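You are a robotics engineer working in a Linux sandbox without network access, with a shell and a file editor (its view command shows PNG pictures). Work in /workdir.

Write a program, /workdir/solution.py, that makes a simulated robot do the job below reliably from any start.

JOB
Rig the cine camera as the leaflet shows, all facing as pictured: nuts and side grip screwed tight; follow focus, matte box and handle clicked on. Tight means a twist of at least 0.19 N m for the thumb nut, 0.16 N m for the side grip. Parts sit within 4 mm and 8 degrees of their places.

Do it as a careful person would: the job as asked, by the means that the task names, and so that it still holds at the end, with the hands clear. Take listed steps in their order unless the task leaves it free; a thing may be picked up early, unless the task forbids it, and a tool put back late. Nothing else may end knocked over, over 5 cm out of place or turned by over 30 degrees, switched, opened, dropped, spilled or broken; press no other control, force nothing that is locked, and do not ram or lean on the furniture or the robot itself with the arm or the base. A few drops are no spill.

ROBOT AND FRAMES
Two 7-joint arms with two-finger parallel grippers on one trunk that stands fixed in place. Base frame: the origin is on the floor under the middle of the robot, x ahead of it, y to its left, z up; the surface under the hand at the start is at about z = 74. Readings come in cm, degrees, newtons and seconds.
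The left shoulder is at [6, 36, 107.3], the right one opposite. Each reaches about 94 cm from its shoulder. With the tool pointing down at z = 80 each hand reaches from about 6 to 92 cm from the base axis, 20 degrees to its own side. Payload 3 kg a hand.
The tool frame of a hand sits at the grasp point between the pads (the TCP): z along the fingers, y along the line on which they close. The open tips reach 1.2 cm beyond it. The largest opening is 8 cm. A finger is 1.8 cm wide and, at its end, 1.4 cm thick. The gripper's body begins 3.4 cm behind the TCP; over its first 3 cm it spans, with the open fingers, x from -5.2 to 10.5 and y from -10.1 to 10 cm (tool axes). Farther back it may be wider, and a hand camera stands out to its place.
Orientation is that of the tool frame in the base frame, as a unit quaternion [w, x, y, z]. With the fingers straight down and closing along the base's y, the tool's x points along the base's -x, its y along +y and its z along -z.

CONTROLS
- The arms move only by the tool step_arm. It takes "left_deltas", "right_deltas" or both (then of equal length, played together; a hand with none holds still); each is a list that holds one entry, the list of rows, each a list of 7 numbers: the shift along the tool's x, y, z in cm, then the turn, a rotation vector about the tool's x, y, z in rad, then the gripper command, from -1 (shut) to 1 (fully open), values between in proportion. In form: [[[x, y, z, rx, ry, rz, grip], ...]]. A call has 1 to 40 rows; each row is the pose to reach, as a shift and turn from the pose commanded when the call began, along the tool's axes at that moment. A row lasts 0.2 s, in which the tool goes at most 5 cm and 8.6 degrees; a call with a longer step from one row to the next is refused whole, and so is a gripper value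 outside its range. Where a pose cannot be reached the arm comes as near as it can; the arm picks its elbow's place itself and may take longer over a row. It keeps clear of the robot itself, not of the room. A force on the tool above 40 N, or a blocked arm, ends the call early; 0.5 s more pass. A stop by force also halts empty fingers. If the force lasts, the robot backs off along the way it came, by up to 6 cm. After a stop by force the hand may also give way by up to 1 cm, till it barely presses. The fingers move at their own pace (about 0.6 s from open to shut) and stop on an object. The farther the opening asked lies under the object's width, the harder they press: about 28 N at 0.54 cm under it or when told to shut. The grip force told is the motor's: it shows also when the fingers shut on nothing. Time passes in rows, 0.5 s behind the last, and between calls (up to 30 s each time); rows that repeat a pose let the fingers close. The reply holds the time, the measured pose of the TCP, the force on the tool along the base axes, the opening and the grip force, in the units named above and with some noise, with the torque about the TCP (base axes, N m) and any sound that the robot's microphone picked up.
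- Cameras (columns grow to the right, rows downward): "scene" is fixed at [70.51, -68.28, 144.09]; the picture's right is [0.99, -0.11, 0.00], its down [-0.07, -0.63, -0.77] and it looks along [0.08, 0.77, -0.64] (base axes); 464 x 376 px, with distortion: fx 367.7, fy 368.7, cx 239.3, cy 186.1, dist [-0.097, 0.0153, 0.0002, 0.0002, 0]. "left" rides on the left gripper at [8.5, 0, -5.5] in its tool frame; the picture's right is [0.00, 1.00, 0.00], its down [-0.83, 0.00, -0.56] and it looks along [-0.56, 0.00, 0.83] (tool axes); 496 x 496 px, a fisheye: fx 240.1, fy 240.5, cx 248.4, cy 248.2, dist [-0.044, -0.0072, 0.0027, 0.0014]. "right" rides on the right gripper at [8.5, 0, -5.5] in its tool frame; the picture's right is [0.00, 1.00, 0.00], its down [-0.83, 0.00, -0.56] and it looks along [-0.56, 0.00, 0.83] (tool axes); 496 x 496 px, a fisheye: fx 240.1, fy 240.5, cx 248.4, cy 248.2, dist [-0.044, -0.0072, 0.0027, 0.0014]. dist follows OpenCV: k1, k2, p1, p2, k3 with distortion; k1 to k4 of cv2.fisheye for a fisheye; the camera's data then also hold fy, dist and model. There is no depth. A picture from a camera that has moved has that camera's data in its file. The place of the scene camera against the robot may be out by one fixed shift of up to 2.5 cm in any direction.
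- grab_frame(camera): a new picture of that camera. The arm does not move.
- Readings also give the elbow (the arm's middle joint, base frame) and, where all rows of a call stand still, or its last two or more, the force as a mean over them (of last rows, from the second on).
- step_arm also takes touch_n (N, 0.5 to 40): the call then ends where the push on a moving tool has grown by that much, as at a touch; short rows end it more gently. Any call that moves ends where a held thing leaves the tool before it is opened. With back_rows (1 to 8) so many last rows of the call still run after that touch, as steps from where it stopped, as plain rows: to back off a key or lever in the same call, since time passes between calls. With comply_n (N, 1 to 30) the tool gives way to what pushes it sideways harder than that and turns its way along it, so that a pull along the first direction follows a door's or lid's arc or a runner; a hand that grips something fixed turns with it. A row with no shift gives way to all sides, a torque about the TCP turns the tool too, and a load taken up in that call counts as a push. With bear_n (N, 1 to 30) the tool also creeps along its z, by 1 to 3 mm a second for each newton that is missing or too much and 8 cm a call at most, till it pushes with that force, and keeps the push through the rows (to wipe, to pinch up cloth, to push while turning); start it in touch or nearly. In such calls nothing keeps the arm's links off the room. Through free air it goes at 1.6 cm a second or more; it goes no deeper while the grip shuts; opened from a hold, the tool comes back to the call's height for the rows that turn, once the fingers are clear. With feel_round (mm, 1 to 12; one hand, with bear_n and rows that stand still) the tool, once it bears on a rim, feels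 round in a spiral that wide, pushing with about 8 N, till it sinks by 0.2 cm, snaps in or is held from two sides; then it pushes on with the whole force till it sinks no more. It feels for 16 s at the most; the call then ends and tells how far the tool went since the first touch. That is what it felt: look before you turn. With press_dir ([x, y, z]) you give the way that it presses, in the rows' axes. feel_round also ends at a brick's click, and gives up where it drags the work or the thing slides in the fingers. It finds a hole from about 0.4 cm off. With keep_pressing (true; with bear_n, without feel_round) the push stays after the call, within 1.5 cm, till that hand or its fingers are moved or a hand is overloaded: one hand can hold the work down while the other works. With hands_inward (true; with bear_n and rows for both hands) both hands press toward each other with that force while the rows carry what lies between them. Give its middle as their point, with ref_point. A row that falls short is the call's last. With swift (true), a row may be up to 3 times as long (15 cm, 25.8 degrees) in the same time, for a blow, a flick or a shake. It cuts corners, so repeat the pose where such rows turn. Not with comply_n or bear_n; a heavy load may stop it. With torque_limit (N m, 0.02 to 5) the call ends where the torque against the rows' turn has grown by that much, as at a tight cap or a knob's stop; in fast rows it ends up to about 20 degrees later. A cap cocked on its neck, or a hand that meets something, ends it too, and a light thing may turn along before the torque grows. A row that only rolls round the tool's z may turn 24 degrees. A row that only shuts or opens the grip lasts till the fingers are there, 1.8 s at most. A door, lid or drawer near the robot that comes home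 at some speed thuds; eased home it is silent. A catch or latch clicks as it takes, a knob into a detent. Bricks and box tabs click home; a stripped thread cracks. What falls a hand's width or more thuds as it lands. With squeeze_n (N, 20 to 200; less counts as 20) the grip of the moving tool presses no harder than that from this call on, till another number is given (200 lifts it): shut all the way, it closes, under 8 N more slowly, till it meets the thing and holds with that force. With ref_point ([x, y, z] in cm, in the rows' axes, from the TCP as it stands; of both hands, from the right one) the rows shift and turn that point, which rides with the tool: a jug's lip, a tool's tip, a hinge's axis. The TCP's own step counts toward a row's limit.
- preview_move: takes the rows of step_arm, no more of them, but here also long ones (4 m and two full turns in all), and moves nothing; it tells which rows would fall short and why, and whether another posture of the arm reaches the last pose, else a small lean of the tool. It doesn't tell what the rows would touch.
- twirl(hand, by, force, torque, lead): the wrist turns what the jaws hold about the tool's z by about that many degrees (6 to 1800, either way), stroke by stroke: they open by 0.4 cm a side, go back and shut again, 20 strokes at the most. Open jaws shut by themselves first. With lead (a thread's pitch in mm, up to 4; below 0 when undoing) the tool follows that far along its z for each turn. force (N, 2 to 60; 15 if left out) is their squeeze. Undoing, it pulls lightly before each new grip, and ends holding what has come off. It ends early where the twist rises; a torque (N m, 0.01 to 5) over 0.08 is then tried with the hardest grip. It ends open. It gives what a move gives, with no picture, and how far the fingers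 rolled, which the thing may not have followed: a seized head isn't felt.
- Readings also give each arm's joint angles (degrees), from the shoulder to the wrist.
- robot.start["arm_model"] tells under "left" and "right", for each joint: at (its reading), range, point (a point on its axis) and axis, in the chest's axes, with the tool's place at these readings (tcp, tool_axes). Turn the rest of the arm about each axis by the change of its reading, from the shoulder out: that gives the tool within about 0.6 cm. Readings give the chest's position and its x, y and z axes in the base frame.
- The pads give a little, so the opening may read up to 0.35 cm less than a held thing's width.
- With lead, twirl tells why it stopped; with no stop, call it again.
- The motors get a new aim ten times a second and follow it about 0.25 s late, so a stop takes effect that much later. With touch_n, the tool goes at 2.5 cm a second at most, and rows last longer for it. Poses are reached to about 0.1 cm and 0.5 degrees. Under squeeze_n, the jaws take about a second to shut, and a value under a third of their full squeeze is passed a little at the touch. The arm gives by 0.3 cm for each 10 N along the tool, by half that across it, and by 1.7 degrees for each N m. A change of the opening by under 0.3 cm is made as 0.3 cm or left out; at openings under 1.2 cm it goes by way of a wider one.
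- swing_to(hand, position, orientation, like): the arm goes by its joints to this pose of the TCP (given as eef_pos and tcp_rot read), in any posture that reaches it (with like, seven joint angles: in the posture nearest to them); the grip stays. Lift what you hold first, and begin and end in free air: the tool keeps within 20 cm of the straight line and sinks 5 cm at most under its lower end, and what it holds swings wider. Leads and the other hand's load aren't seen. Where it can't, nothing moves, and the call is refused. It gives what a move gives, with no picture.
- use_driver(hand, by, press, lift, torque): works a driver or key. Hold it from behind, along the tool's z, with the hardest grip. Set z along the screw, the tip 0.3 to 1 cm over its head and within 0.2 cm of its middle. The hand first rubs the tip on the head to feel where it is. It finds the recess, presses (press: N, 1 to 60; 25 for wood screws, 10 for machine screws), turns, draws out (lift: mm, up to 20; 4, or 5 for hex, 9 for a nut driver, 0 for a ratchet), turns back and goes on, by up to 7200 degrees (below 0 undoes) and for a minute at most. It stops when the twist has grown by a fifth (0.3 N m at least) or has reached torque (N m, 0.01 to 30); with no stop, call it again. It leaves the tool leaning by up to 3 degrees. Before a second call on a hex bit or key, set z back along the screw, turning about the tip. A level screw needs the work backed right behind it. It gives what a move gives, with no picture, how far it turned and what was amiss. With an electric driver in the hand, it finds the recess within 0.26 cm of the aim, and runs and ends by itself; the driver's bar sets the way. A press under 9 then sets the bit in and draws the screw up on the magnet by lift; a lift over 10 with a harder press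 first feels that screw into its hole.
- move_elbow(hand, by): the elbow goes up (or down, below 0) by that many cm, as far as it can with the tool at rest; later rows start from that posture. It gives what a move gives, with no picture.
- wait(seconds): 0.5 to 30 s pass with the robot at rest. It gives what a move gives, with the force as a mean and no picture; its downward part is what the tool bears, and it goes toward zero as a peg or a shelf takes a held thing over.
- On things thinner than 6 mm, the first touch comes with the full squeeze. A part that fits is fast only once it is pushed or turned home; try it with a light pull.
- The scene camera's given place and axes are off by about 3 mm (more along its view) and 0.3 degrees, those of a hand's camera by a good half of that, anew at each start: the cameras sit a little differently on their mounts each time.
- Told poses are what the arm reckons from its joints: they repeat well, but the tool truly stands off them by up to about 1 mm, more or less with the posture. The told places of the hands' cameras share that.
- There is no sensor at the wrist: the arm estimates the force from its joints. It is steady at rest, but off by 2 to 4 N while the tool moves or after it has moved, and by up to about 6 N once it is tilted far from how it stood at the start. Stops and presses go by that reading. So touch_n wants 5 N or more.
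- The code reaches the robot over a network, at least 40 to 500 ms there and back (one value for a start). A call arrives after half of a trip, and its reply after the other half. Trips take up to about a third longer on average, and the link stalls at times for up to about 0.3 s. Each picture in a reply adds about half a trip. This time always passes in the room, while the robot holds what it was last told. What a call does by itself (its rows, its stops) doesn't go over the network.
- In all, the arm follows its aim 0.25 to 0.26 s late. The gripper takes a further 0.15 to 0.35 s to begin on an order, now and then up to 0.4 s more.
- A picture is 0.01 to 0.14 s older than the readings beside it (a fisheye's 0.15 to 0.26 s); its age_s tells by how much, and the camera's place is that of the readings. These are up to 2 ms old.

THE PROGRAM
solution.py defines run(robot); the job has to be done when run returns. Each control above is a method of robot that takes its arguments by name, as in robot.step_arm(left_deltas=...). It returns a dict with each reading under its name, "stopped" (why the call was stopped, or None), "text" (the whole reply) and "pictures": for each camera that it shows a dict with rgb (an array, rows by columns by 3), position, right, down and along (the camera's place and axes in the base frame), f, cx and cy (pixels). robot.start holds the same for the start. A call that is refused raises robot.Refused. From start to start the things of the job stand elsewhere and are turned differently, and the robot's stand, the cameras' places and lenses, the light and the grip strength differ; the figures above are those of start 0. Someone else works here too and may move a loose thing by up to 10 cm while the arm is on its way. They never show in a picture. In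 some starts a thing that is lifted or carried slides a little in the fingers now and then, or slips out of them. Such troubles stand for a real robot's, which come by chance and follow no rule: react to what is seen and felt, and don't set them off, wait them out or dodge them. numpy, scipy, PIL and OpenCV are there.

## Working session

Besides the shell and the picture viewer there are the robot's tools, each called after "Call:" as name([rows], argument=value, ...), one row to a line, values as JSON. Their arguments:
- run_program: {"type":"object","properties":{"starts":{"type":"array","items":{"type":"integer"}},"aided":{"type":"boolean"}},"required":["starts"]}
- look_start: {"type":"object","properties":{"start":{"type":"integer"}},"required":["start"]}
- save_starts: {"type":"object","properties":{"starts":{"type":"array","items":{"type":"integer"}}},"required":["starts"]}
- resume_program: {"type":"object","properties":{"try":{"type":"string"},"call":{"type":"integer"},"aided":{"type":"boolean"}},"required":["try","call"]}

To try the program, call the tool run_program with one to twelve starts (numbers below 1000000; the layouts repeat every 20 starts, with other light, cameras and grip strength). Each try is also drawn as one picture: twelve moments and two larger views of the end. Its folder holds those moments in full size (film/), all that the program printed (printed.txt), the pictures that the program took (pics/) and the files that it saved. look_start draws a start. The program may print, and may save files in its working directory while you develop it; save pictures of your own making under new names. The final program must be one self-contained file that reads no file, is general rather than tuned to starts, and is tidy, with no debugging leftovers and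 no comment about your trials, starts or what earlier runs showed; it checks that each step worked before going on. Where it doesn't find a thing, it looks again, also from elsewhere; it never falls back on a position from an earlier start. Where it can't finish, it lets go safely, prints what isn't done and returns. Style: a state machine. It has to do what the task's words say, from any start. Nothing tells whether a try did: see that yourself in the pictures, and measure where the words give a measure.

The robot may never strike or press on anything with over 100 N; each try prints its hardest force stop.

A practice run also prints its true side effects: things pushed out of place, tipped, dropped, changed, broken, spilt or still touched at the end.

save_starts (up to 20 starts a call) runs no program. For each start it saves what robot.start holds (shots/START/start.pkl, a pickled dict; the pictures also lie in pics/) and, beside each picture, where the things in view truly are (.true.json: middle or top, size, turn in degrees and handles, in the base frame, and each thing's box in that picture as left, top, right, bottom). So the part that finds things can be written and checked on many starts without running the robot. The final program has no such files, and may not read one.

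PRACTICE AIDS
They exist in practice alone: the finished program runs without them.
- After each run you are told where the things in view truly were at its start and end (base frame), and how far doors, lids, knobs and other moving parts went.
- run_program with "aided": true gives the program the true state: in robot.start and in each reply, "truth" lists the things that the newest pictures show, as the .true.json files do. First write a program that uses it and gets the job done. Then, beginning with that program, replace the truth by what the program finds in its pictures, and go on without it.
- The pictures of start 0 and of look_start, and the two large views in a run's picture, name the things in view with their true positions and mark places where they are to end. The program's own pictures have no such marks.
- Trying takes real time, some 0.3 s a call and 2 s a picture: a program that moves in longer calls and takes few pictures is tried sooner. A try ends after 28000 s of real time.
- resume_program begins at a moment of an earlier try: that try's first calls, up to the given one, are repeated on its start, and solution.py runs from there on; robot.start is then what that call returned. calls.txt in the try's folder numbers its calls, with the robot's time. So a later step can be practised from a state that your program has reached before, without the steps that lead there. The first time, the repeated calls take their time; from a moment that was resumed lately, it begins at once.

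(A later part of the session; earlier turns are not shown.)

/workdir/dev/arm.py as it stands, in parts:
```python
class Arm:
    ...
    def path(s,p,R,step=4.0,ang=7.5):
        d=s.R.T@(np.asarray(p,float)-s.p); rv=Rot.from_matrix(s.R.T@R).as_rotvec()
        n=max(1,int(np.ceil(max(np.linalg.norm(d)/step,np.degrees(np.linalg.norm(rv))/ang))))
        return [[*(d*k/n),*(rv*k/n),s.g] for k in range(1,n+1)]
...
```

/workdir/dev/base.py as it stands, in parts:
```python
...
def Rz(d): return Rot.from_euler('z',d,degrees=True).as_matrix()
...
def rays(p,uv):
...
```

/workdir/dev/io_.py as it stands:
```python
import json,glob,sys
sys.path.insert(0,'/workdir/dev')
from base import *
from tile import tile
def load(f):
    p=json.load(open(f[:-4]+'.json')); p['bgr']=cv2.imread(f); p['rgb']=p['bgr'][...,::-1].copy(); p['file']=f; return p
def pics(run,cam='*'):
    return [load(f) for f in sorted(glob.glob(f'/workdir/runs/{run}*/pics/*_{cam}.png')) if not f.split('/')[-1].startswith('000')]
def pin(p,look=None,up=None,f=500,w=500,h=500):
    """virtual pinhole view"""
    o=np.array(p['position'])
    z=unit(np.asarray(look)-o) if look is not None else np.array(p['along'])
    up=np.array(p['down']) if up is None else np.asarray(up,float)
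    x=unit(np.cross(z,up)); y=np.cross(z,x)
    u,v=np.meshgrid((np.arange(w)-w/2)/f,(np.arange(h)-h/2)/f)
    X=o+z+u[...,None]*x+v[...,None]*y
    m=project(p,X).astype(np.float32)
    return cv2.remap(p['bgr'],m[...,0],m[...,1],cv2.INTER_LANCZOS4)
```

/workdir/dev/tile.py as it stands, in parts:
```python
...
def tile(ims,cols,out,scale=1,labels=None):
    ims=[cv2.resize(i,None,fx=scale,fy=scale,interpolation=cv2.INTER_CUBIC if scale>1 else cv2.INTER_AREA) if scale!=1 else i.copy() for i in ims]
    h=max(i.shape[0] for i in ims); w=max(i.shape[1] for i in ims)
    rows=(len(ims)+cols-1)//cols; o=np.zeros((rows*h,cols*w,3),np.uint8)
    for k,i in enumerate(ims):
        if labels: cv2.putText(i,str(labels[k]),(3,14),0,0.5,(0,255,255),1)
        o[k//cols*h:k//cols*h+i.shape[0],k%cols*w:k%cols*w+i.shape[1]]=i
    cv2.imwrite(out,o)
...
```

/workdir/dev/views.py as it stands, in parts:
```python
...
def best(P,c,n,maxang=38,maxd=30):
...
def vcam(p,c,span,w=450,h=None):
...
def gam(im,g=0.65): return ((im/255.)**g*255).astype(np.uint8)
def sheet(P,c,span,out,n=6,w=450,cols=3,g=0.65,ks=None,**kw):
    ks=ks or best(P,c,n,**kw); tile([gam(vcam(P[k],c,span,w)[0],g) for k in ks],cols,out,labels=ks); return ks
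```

View /workdir/v/a.png

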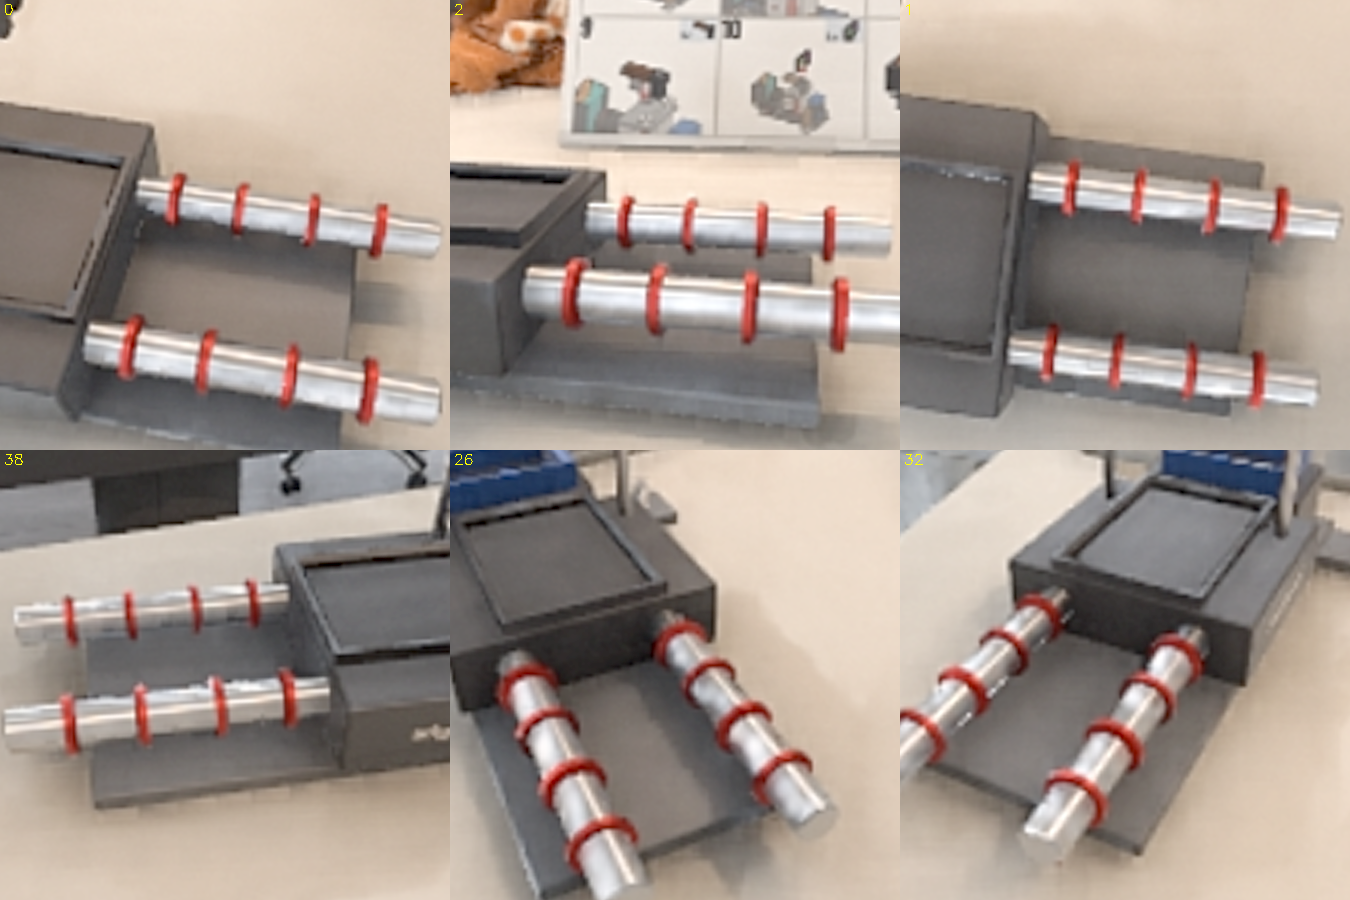

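View /workdir/v/b.png

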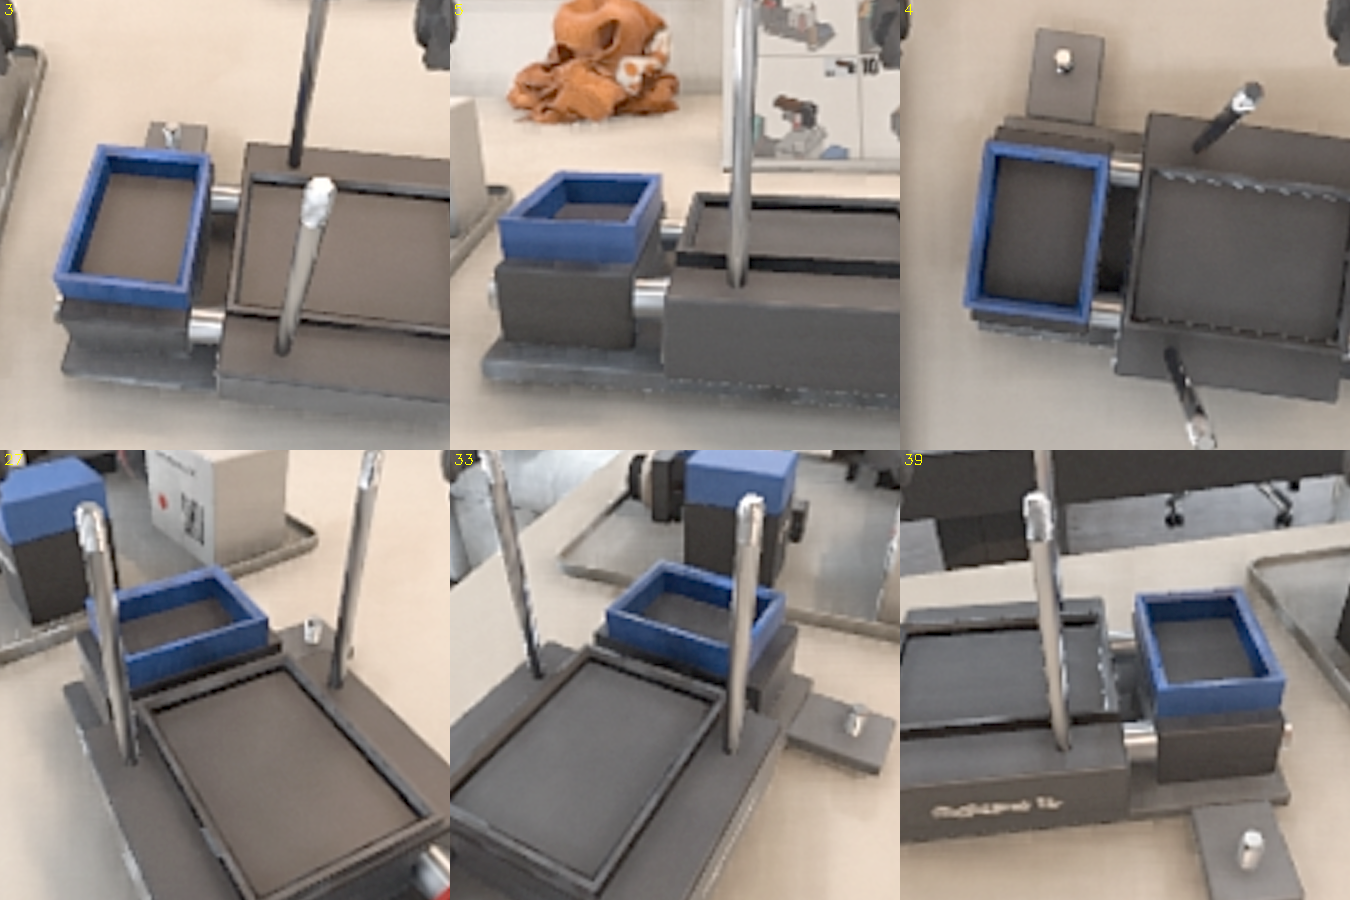

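```bash
cd /workdir; python3 -c "
import sys; sys.path.insert(0,'dev')
from views import *
P=pics('004'); print(len(P))
print(sheet(P,(50.9,23,77),14,'v/a.png',maxang=50,g=0.55))
print(sheet(P,(63,33.2,79.7),16,'v/b.png',maxang=50,g=0.5))
print(sheet(P,(50.5,-46.3,76),15,'v/c.png',maxang=50))
"
```

```text
68
[46, 56, 44, 60, 45, 64]
[50, 62, 58, 66, 51, 63]
[29, 35, 11, 9, 41, 20]
```

View /workdir/v/a.png

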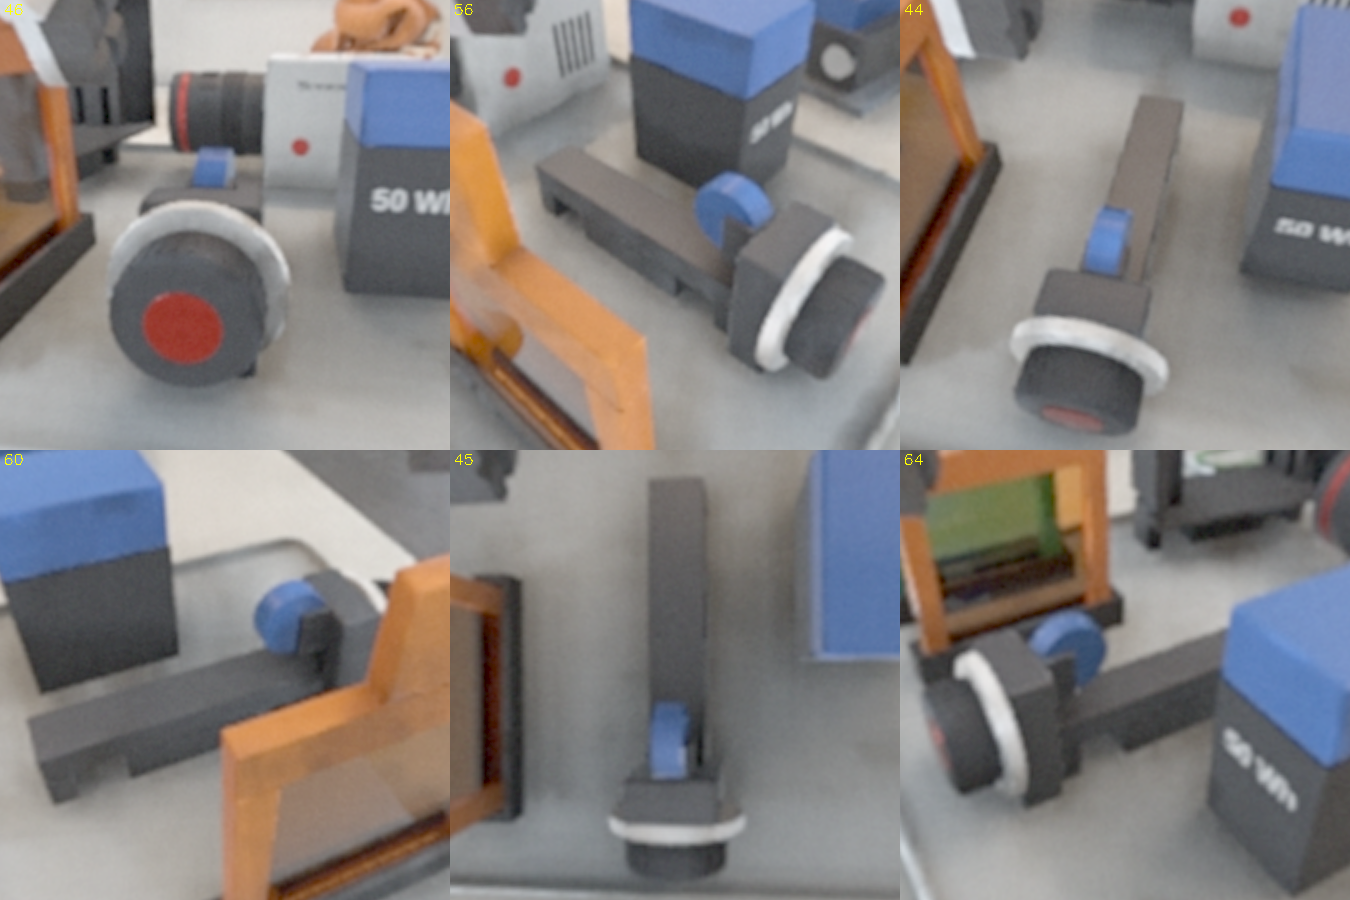

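View /workdir/v/b.png

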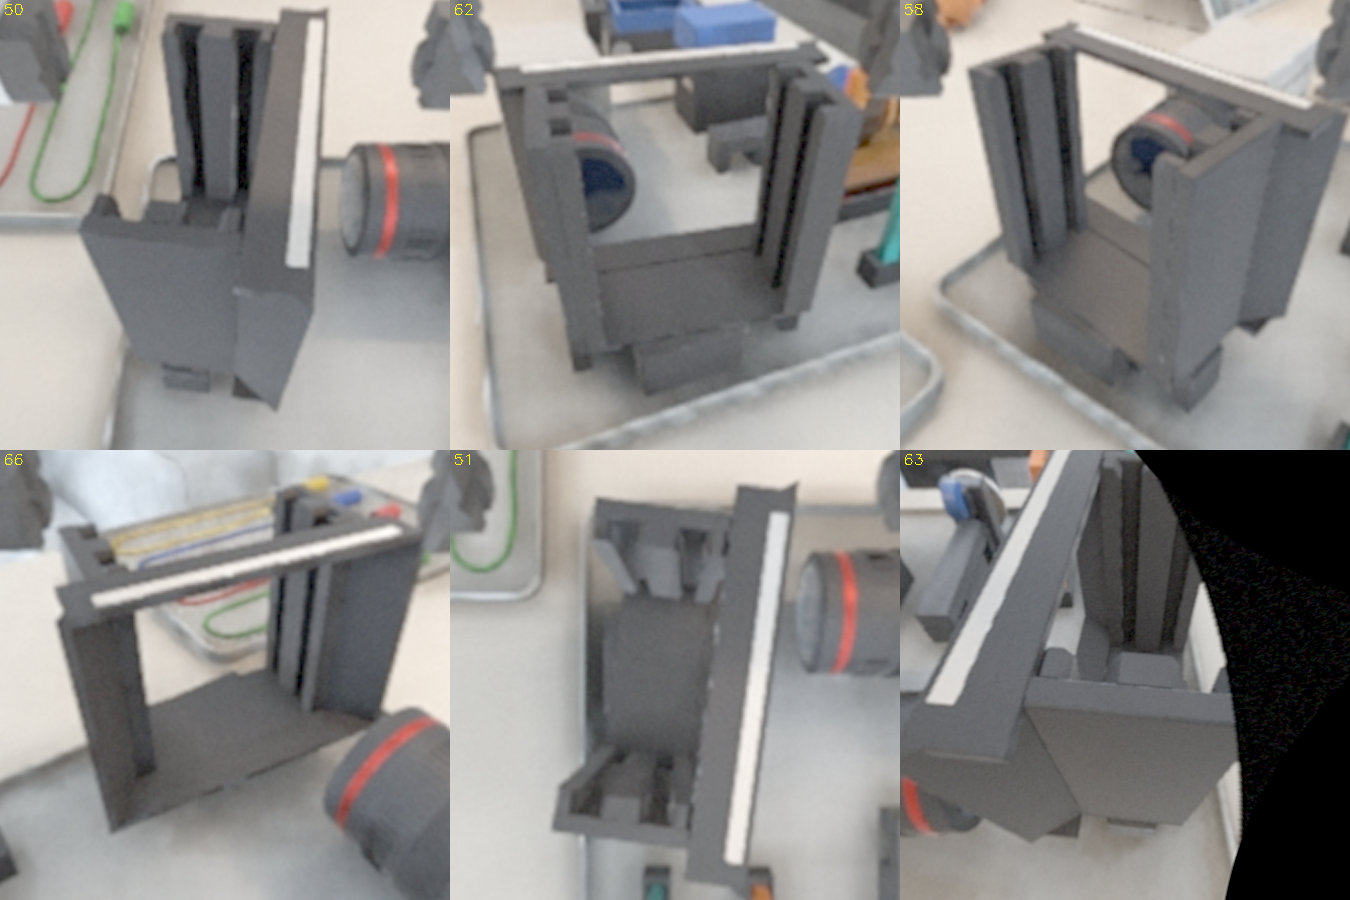

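View /workdir/v/c.png

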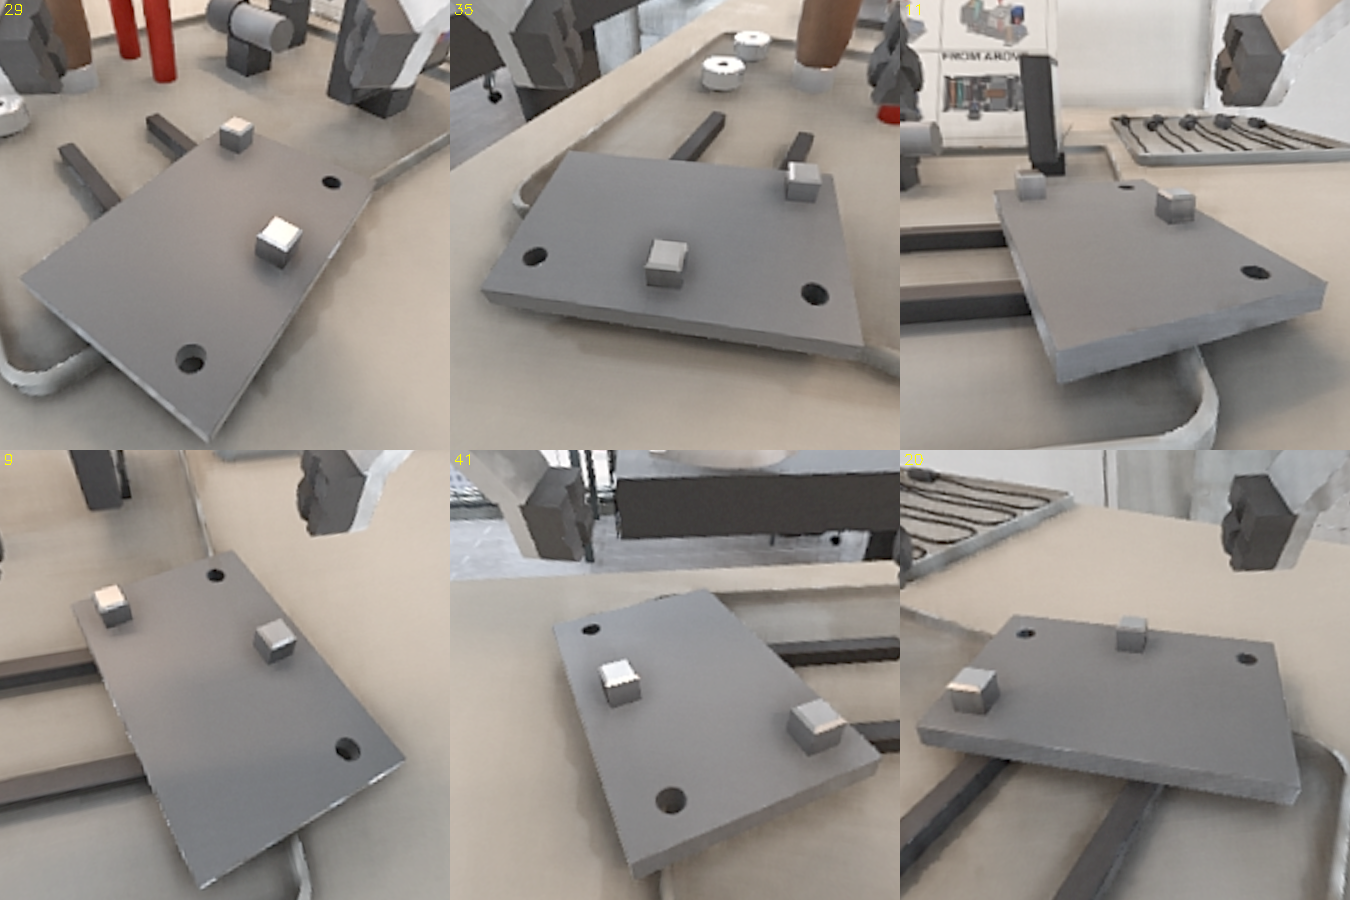

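```bash
cd /workdir; python3 -c "
import sys; sys.path.insert(0,'dev')
from views import *
P=pics('004'); print(len(P))
ims=[];lab=[]
for c,s in (((46.5,-27,75.1),5),((51.5,-29.5,78.8),11),((56.5,-32,78),9)):
    ks=best(P,c,4,maxang=55); ims+=[gam(vcam(P[k],c,s,340)[0]) for k in ks]; lab+=ks
tile(ims,4,'v/a.png',labels=lab)
ims=[];lab=[]
for c,s in (((62,-33.6,76.4),9),((67.5,-29,77.4),11),((64.5,-43,78),12)):
    ks=best(P,c,4,maxang=55); ims+=[gam(vcam(P[k],c,s,340)[0],.55) for k in ks]; lab+=ks
tile(ims,4,'v/b.png',labels=lab)
ims=[];lab=[]
for c,s in (((65.5,21.3,77.9),16),((50,32,79.6),15),((54,17.2,78),11)):
    ks=best(P,c,4,maxang=55); ims+=[gam(vcam(P[k],c,s,340)[0]) for k in ks]; lab+=ks
tile(ims,4,'v/c.png',labels=lab)
"
```

```text
68
```

View /workdir/v/a.png

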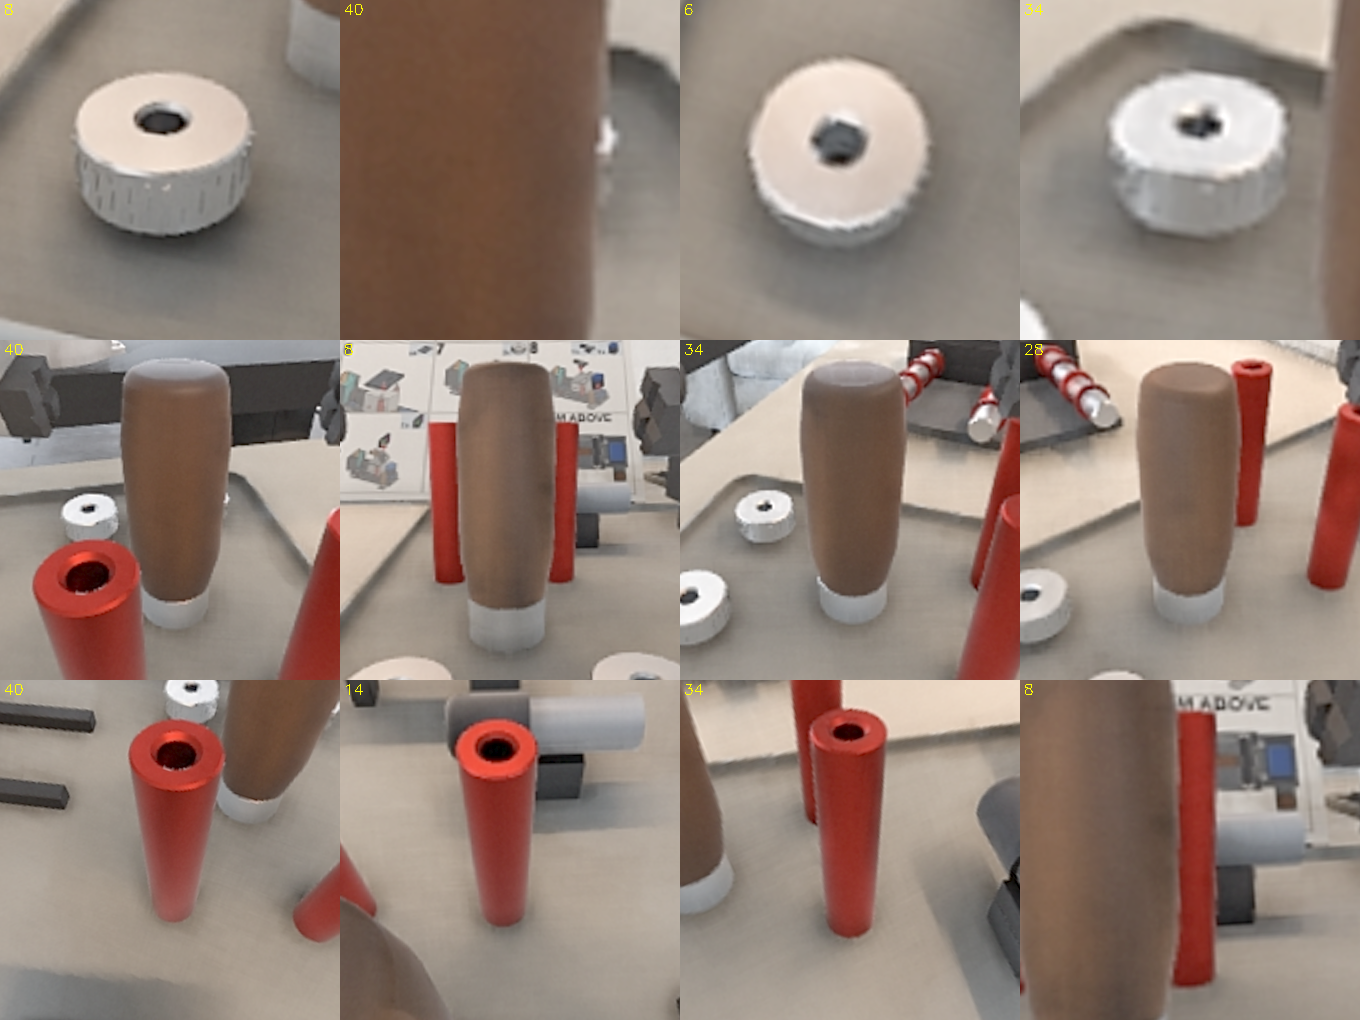

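View /workdir/v/b.png

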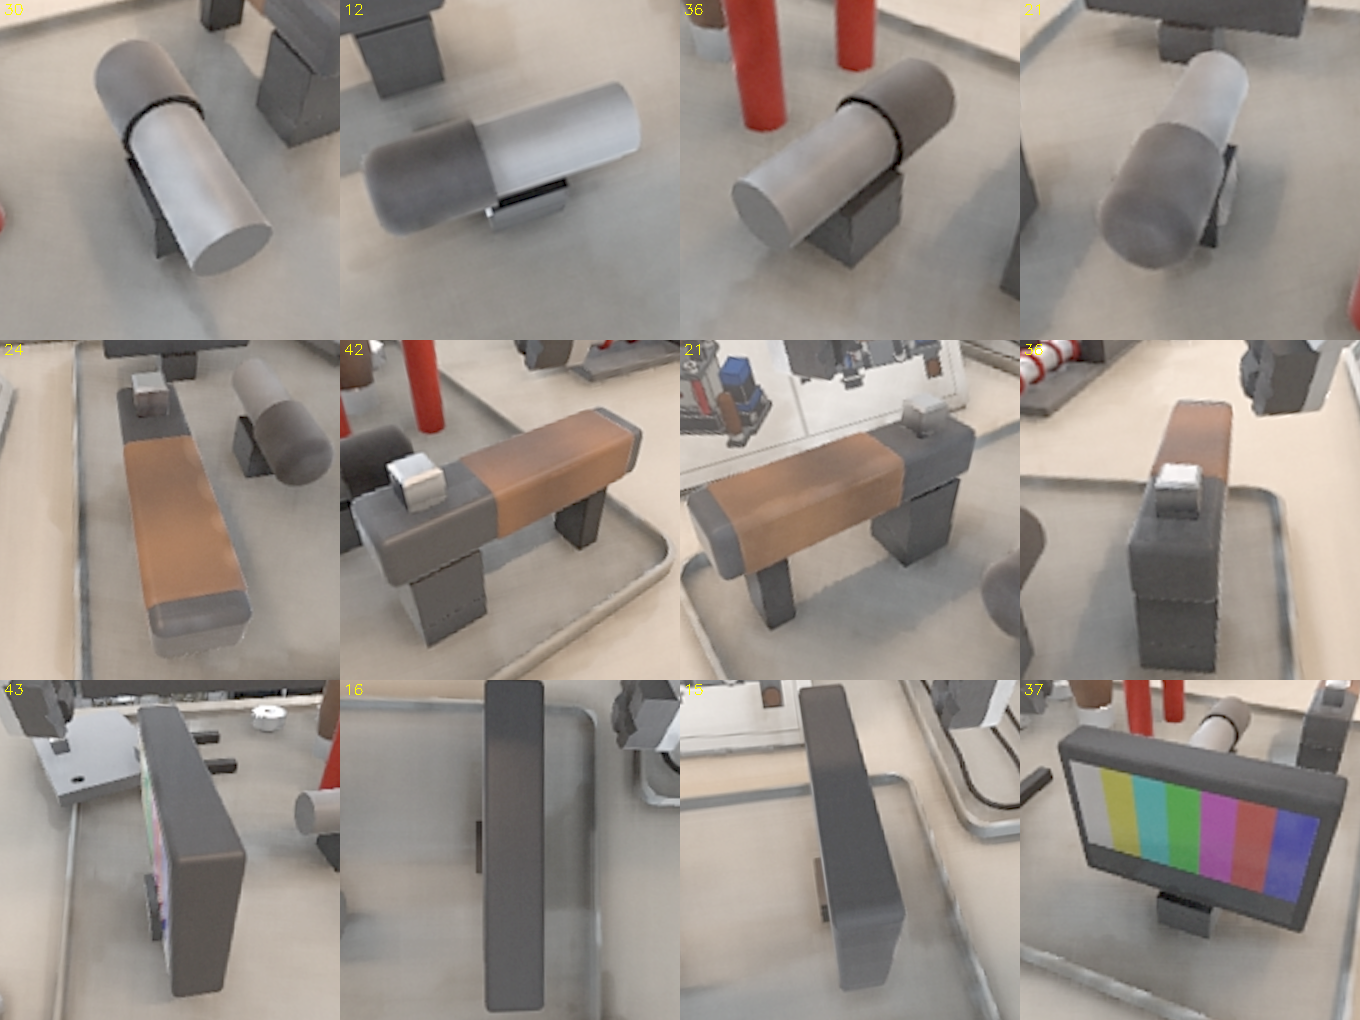

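View /workdir/v/c.png

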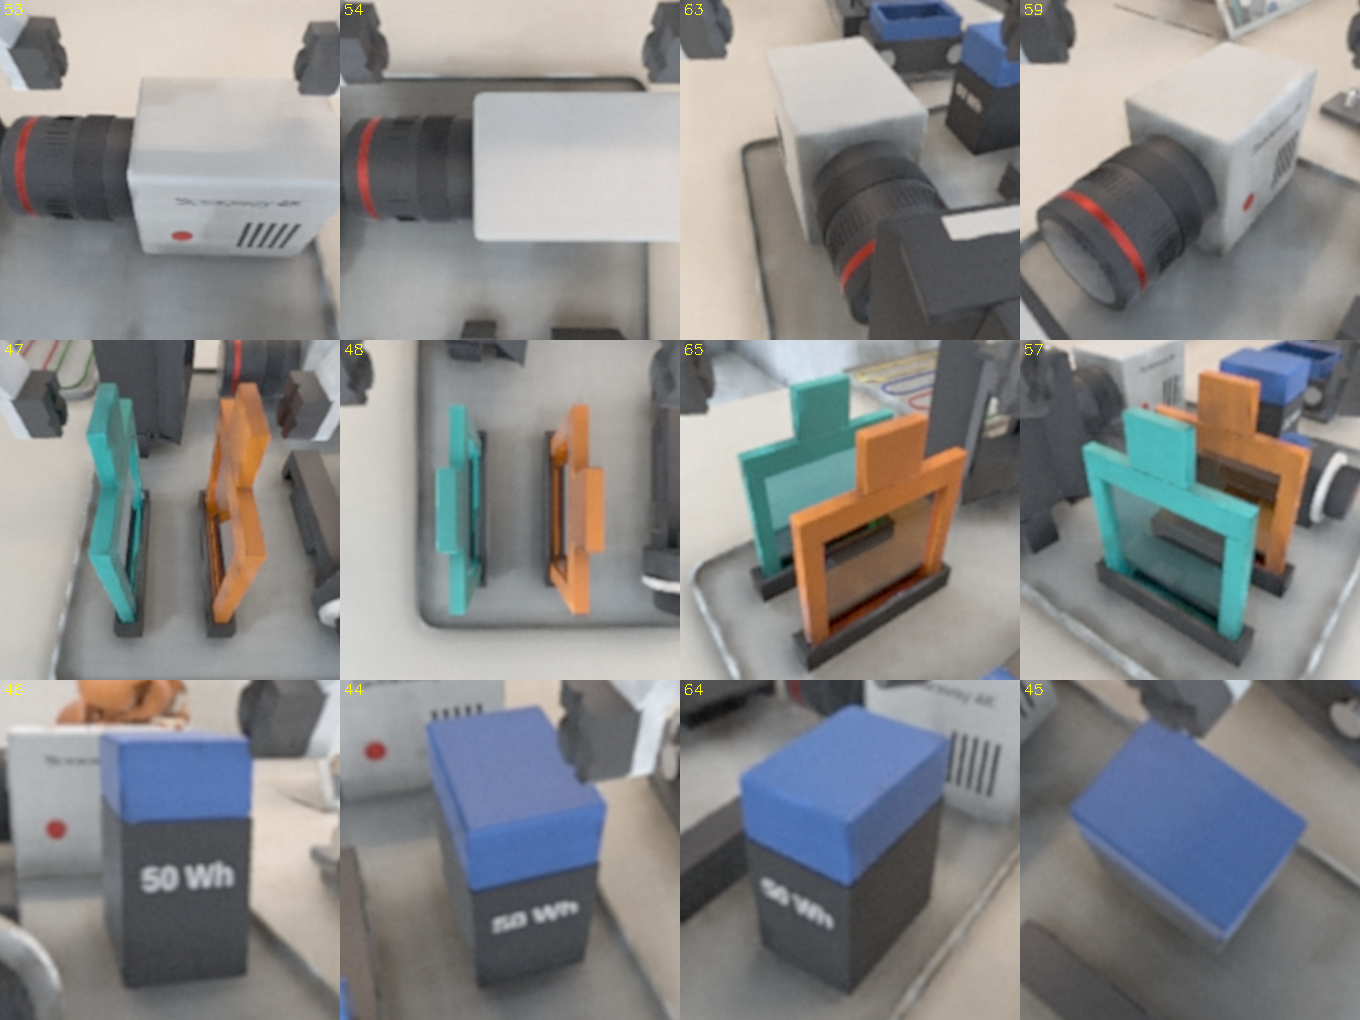

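```bash
cd /workdir; cat >> dev/views.py <<'EOF'
def tri(P,c,span,ks,pts,org,yaw,w=450,cols=3,k0=0):
    Q=[vcam(P[k],c,span,w)[1] for k in ks]
    for name,obs in pts.items():
        A=np.zeros((3,3)); b=np.zeros(3); L=[]
        for u,v in obs:
            j=int(v//w)*cols+int(u//w)-k0; q=Q[j]; d=rays(q,(u%w,v%w)); M=np.eye(3)-np.outer(d,d); A+=M; b+=M@q['position']; L.append((M,q['position']))
        X=np.linalg.solve(A,b); e=max(np.linalg.norm(M@(X-o)) for M,o in L)
        print('%-14s'%name,np.round((X-org)@Rz(yaw),2),'e%.2f'%e)
EOF
python3 -c "
import sys; sys.path.insert(0,'dev')
from views import *
P=pics('004')
o=np.array([55.6,-4.5,74])
tri(P,(55,-10,77),16,[0,2,1,38,26,32],dict(tipA=[(440,238),(1340,222),(812,825),(1045,843),(890,230)],
 r1=[(380,230),(1280,213),(829,232),(70,722)],r2=[(313,220),(1213,205),(762,229),(142,715)],r3=[(240,208),(1139,196),(690,225),(219,706)],r4=[(177,200),(1073,188),(626,221),(288,698)],
 r1b=[(370,390),(1258,378),(840,315),(71,620)],
 blockFtop=[(153,124),(1035,112),(716,582),(1251,631),(341,682)],blockFbot=[(716,645),(1245,686),(345,770)],
 plateF=[(1263,163),(1138,842),(93,793),(811,257)],plateFb=[(1138,855),(95,807)],rimF=[(665,582),(1200,592),(338,655)]),o,82)
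tri(P,(55.5,3,78),18,[3,5,4,27,33,39],dict(studTop=[(1250,95),(372,455),(751,500),(1036,500)],studBot=[(295,163),(1200,150),(339,684),(734,750),(1063,747)],stud2Top=[(320,190),(88,510),(488,455)],stud2Bot=[(283,350),(738,283),(1172,352),(130,763)],
 blueA=[(100,146),(555,172),(987,141),(215,565),(1283,683)],blueB=[(212,154),(662,176),(1110,155),(267,615),(1156,686),(755,640)],blueC=[(187,294),(640,222),(1089,316),(1137,594)],blueAbot=[(1283,710)]*1+[(783,620)],
 sgTop=[(1063,56),(313,622),(856,712),(1251,837)],sgBot=[(1065,68),(313,640),(854,730),(1248,862)],tabA=[(1037,29),(892,733),(150,123)],tabB=[(1105,37),(880,763),(207,126)],
 blockR=[(246,143),(1150,113),(1122,727),(778,730)],blockR2=[(220,345),(665,303),(1117,372)],rimR=[(251,173),(695,193),(1150,167),(280,655)],
 bblk=[(1282,718),(798,628)],bblkB=[(1276,778),(794,672)],bblk2=[(634,283),(187,330)],plateR=[(483,358),(63,365),(64,686)]),o,82)
print('FF')
tri(P,(50.9,23,77),14,[46,56,44,60,45,64],dict(barA=[(1142,96),(537,162),(29,718),(649,478)],barB=[(1183,100),(570,146),(704,478)],barAbot=[(545,207),(55,801)],notch1=[(556,196),(77,766)],notch2=[(576,203),(126,757)],notch2b=[(579,219),(130,777)],n3b=[(675,294),(1125,751)],
 gb1=[(1049,271),(733,257),(628,779),(142,198)],gb2=[(1150,284),(795,203),(719,779),(262,198),(1046,672)],gb3=[(1035,316),(759,270),(623,818)],gbbot=[(727,331),(1076,766)],knob=[(183,327),(1070,418),(936,735),(863,326)],geartop=[(213,150),(1110,222),(738,178),(670,735),(1070,615)]),np.array([50.9,23,74.4]),-90)
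print('MB')
tri(P,(63,33.2,79.7),16,[50,62,58,66,51,63],dict(wallTopFar=[(163,15),(862,97),(972,67),(596,498),(277,492)],wallTopNear=[(80,222),(1187,180),(553,828),(60,528)],stripeA=[(317,20),(810,48),(1070,33),(400,528),(779,513)],stripeB=[(297,267),(522,69),(1310,105),(93,601),(733,864)],
 hoodBotNear=[(277,408),(110,831),(1285,318)],hoodTopNear=[(313,305),(1343,113),(60,622)],hoodTopFar=[(797,484),(420,538),(329,10)],hoodRtop=[(238,292),(1310,131),(687,877),(60,590)],clampA=[(163,385),(1187,408),(575,368)],clampB=[(210,390),(1218,377)],floorNear=[(136,355),(1155,378),(590,345)],midA=[(645,393),(1118,383)],midB=[(740,370),(1035,330)]),np.array([63,33.2,74.4]),83)
print('TP')
tri(P,(50.5,-46.3,76),15,[29,35,11,9,41,20],dict(h1=[(190,358),(534,257),(1255,272),(347,749),(591,629),(1247,659)],h2=[(331,182),(815,294),(1127,187),(215,575),(671,800),(1025,634)],p1=[(279,233),(667,251),(1176,192),(274,633),(619,672)],p2=[(236,125),(803,168),(1030,173),(109,597),(818,715),(974,677)],c1=[(22,277),(572,152),(1058,350),(203,885),(702,590),(1298,787)],c2=[(207,438),(482,290),(1326,282),(404,759),(554,628)],c1b=[(1063,382),(1295,804)]),np.array([50.5,-46.3,75.3]),-73)
print('handle')
tri(P,(67.5,-29,77.4),11,[24,42,21,36],dict(peg=[(150,380),(417,467),(925,403),(1178,471)],wood1=[(190,436),(497,490),(903,458)],wood2=[(245,590),(632,432),(742,522)],end=[(395,552),(1215,545)],foot=[(428,645),(1215,672)],foot2=[(487,614),(906,566)]),np.array([67.5,-29,74.4]),-90,340,4,4)
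"
```

```text
tipA           [-13.01  -1.28   2.81] e0.23
r1             [-10.98  -1.33   2.66] e0.04
r2             [-8.57 -1.31  2.6 ] e0.02
r3             [-5.89 -1.29  2.6 ] e0.04
r4             [-3.46 -1.24  2.57] e0.04
r1b            [-11.02   4.66   2.58] e0.05
blockFtop      [-2.25 -3.37  4.29] e0.51
blockFbot      [-2.01 -3.6   1.  ] e0.21
plateF         [-10.44  -3.15   0.94] e0.11
plateFb        [-10.49  -3.19   0.4 ] e0.01
rimF           [-1.89 -1.42  4.54] e0.18
studTop        [ 4.91 -2.33 13.  ] e0.11
studBot        [ 4.84 -2.45  4.04] e0.20
stud2Top       [ 4.82  6.02 12.92] e0.18
stud2Bot       [4.8  6.   3.99] e0.09
blueA          [13.   -1.24  5.31] e0.18
blueB          [ 8.38 -1.35  5.53] e0.53
blueC          [8.24 4.81 5.38] e0.18
blueAbot       [13.15 -1.32  3.87] e0.03
sgTop          [10.99 -5.63  2.13] e0.13
sgBot          [11.04 -5.7   0.88] e0.15
tabA           [12.63 -7.35  0.26] e0.24
tabB           [ 9.47 -7.14  1.03] e0.10
blockR         [ 6.87 -3.13  4.45] e0.71
blockR2        [6.95 6.67 3.93] e0.53
rimR           [ 6.76 -1.11  4.66] e0.15
bblk           [12.78 -2.09  4.08] e0.09
bblkB          [13.08 -2.29  1.14] e0.09
bblk2          [8.22 5.57 3.6 ] e0.02
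plateR         [13.25  6.65  0.98] e0.06
FF
barA           [-0.59  5.75  3.05] e0.57
barB           [0.9  6.13 2.35] e0.13
barAbot        [-0.81  5.91  0.38] e0.02
notch1         [-0.77  5.    1.51] e0.04
notch2         [-1.07  3.64  1.91] e0.17
notch2b        [-1.1   3.67  1.08] e0.24
n3b            [-0.05 -0.01 -0.77] e0.04
gb1            [-1.36 -3.01  4.38] e0.26
gb2            [ 1.29 -3.02  4.58] e0.19
gb3            [-1.31 -4.01  4.41] e0.28
gbbot          [-0.11 -2.11 -0.65] e0.30
knob           [ 0.03 -6.07  2.91] e0.10
geartop        [ 0.07 -1.8   5.38] e0.23
MB
wallTopFar     [ 2.98 -1.6  11.81] e4.67
wallTopNear    [ 2.57  4.16 10.57] e0.09
stripeA        [-1.18 -1.51 11.95] e5.44
stripeB        [-2.07  2.58 10.48] e6.82
hoodBotNear    [-2.47  5.4   2.67] e0.18
hoodTopNear    [-2.51  5.32 10.58] e0.05
hoodTopFar     [-2.58 -5.15 10.49] e0.11
hoodRtop       [-1.02  5.1  10.52] e0.13
clampA         [ 0.9   0.93 -2.31] e5.46
clampB         [-0.08  4.54  0.58] e0.07
floorNear      [ 1.79  0.72 -0.02] e4.48
midA           [-0.97 -1.34 -6.97] e0.14
midB           [5.03 0.64 4.12] e0.36
TP
h1             [ 1.93 -4.08  0.55] e0.08
h2             [1.94 4.31 0.64] e0.07
p1             [1.93 0.11 1.54] e0.09
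p2             [-2.3   4.04  1.79] e0.08
c1             [-3.54 -5.09  0.67] e0.09
c2             [ 3.3  -5.13  0.39] e0.13
c1b            [-3.58 -5.15 -0.  ] e0.01
handle
peg            [2.8  0.05 5.97] e0.08
wood1          [ 1.11 -0.42  4.68] e0.90
wood2          [-4.08 -0.24  4.74] e0.98
end            [4.02 1.06 4.71] e0.11
foot           [3.92 1.12 0.11] e0.02
foot2          [ 1.96  0.09 -1.01] e0.71
```

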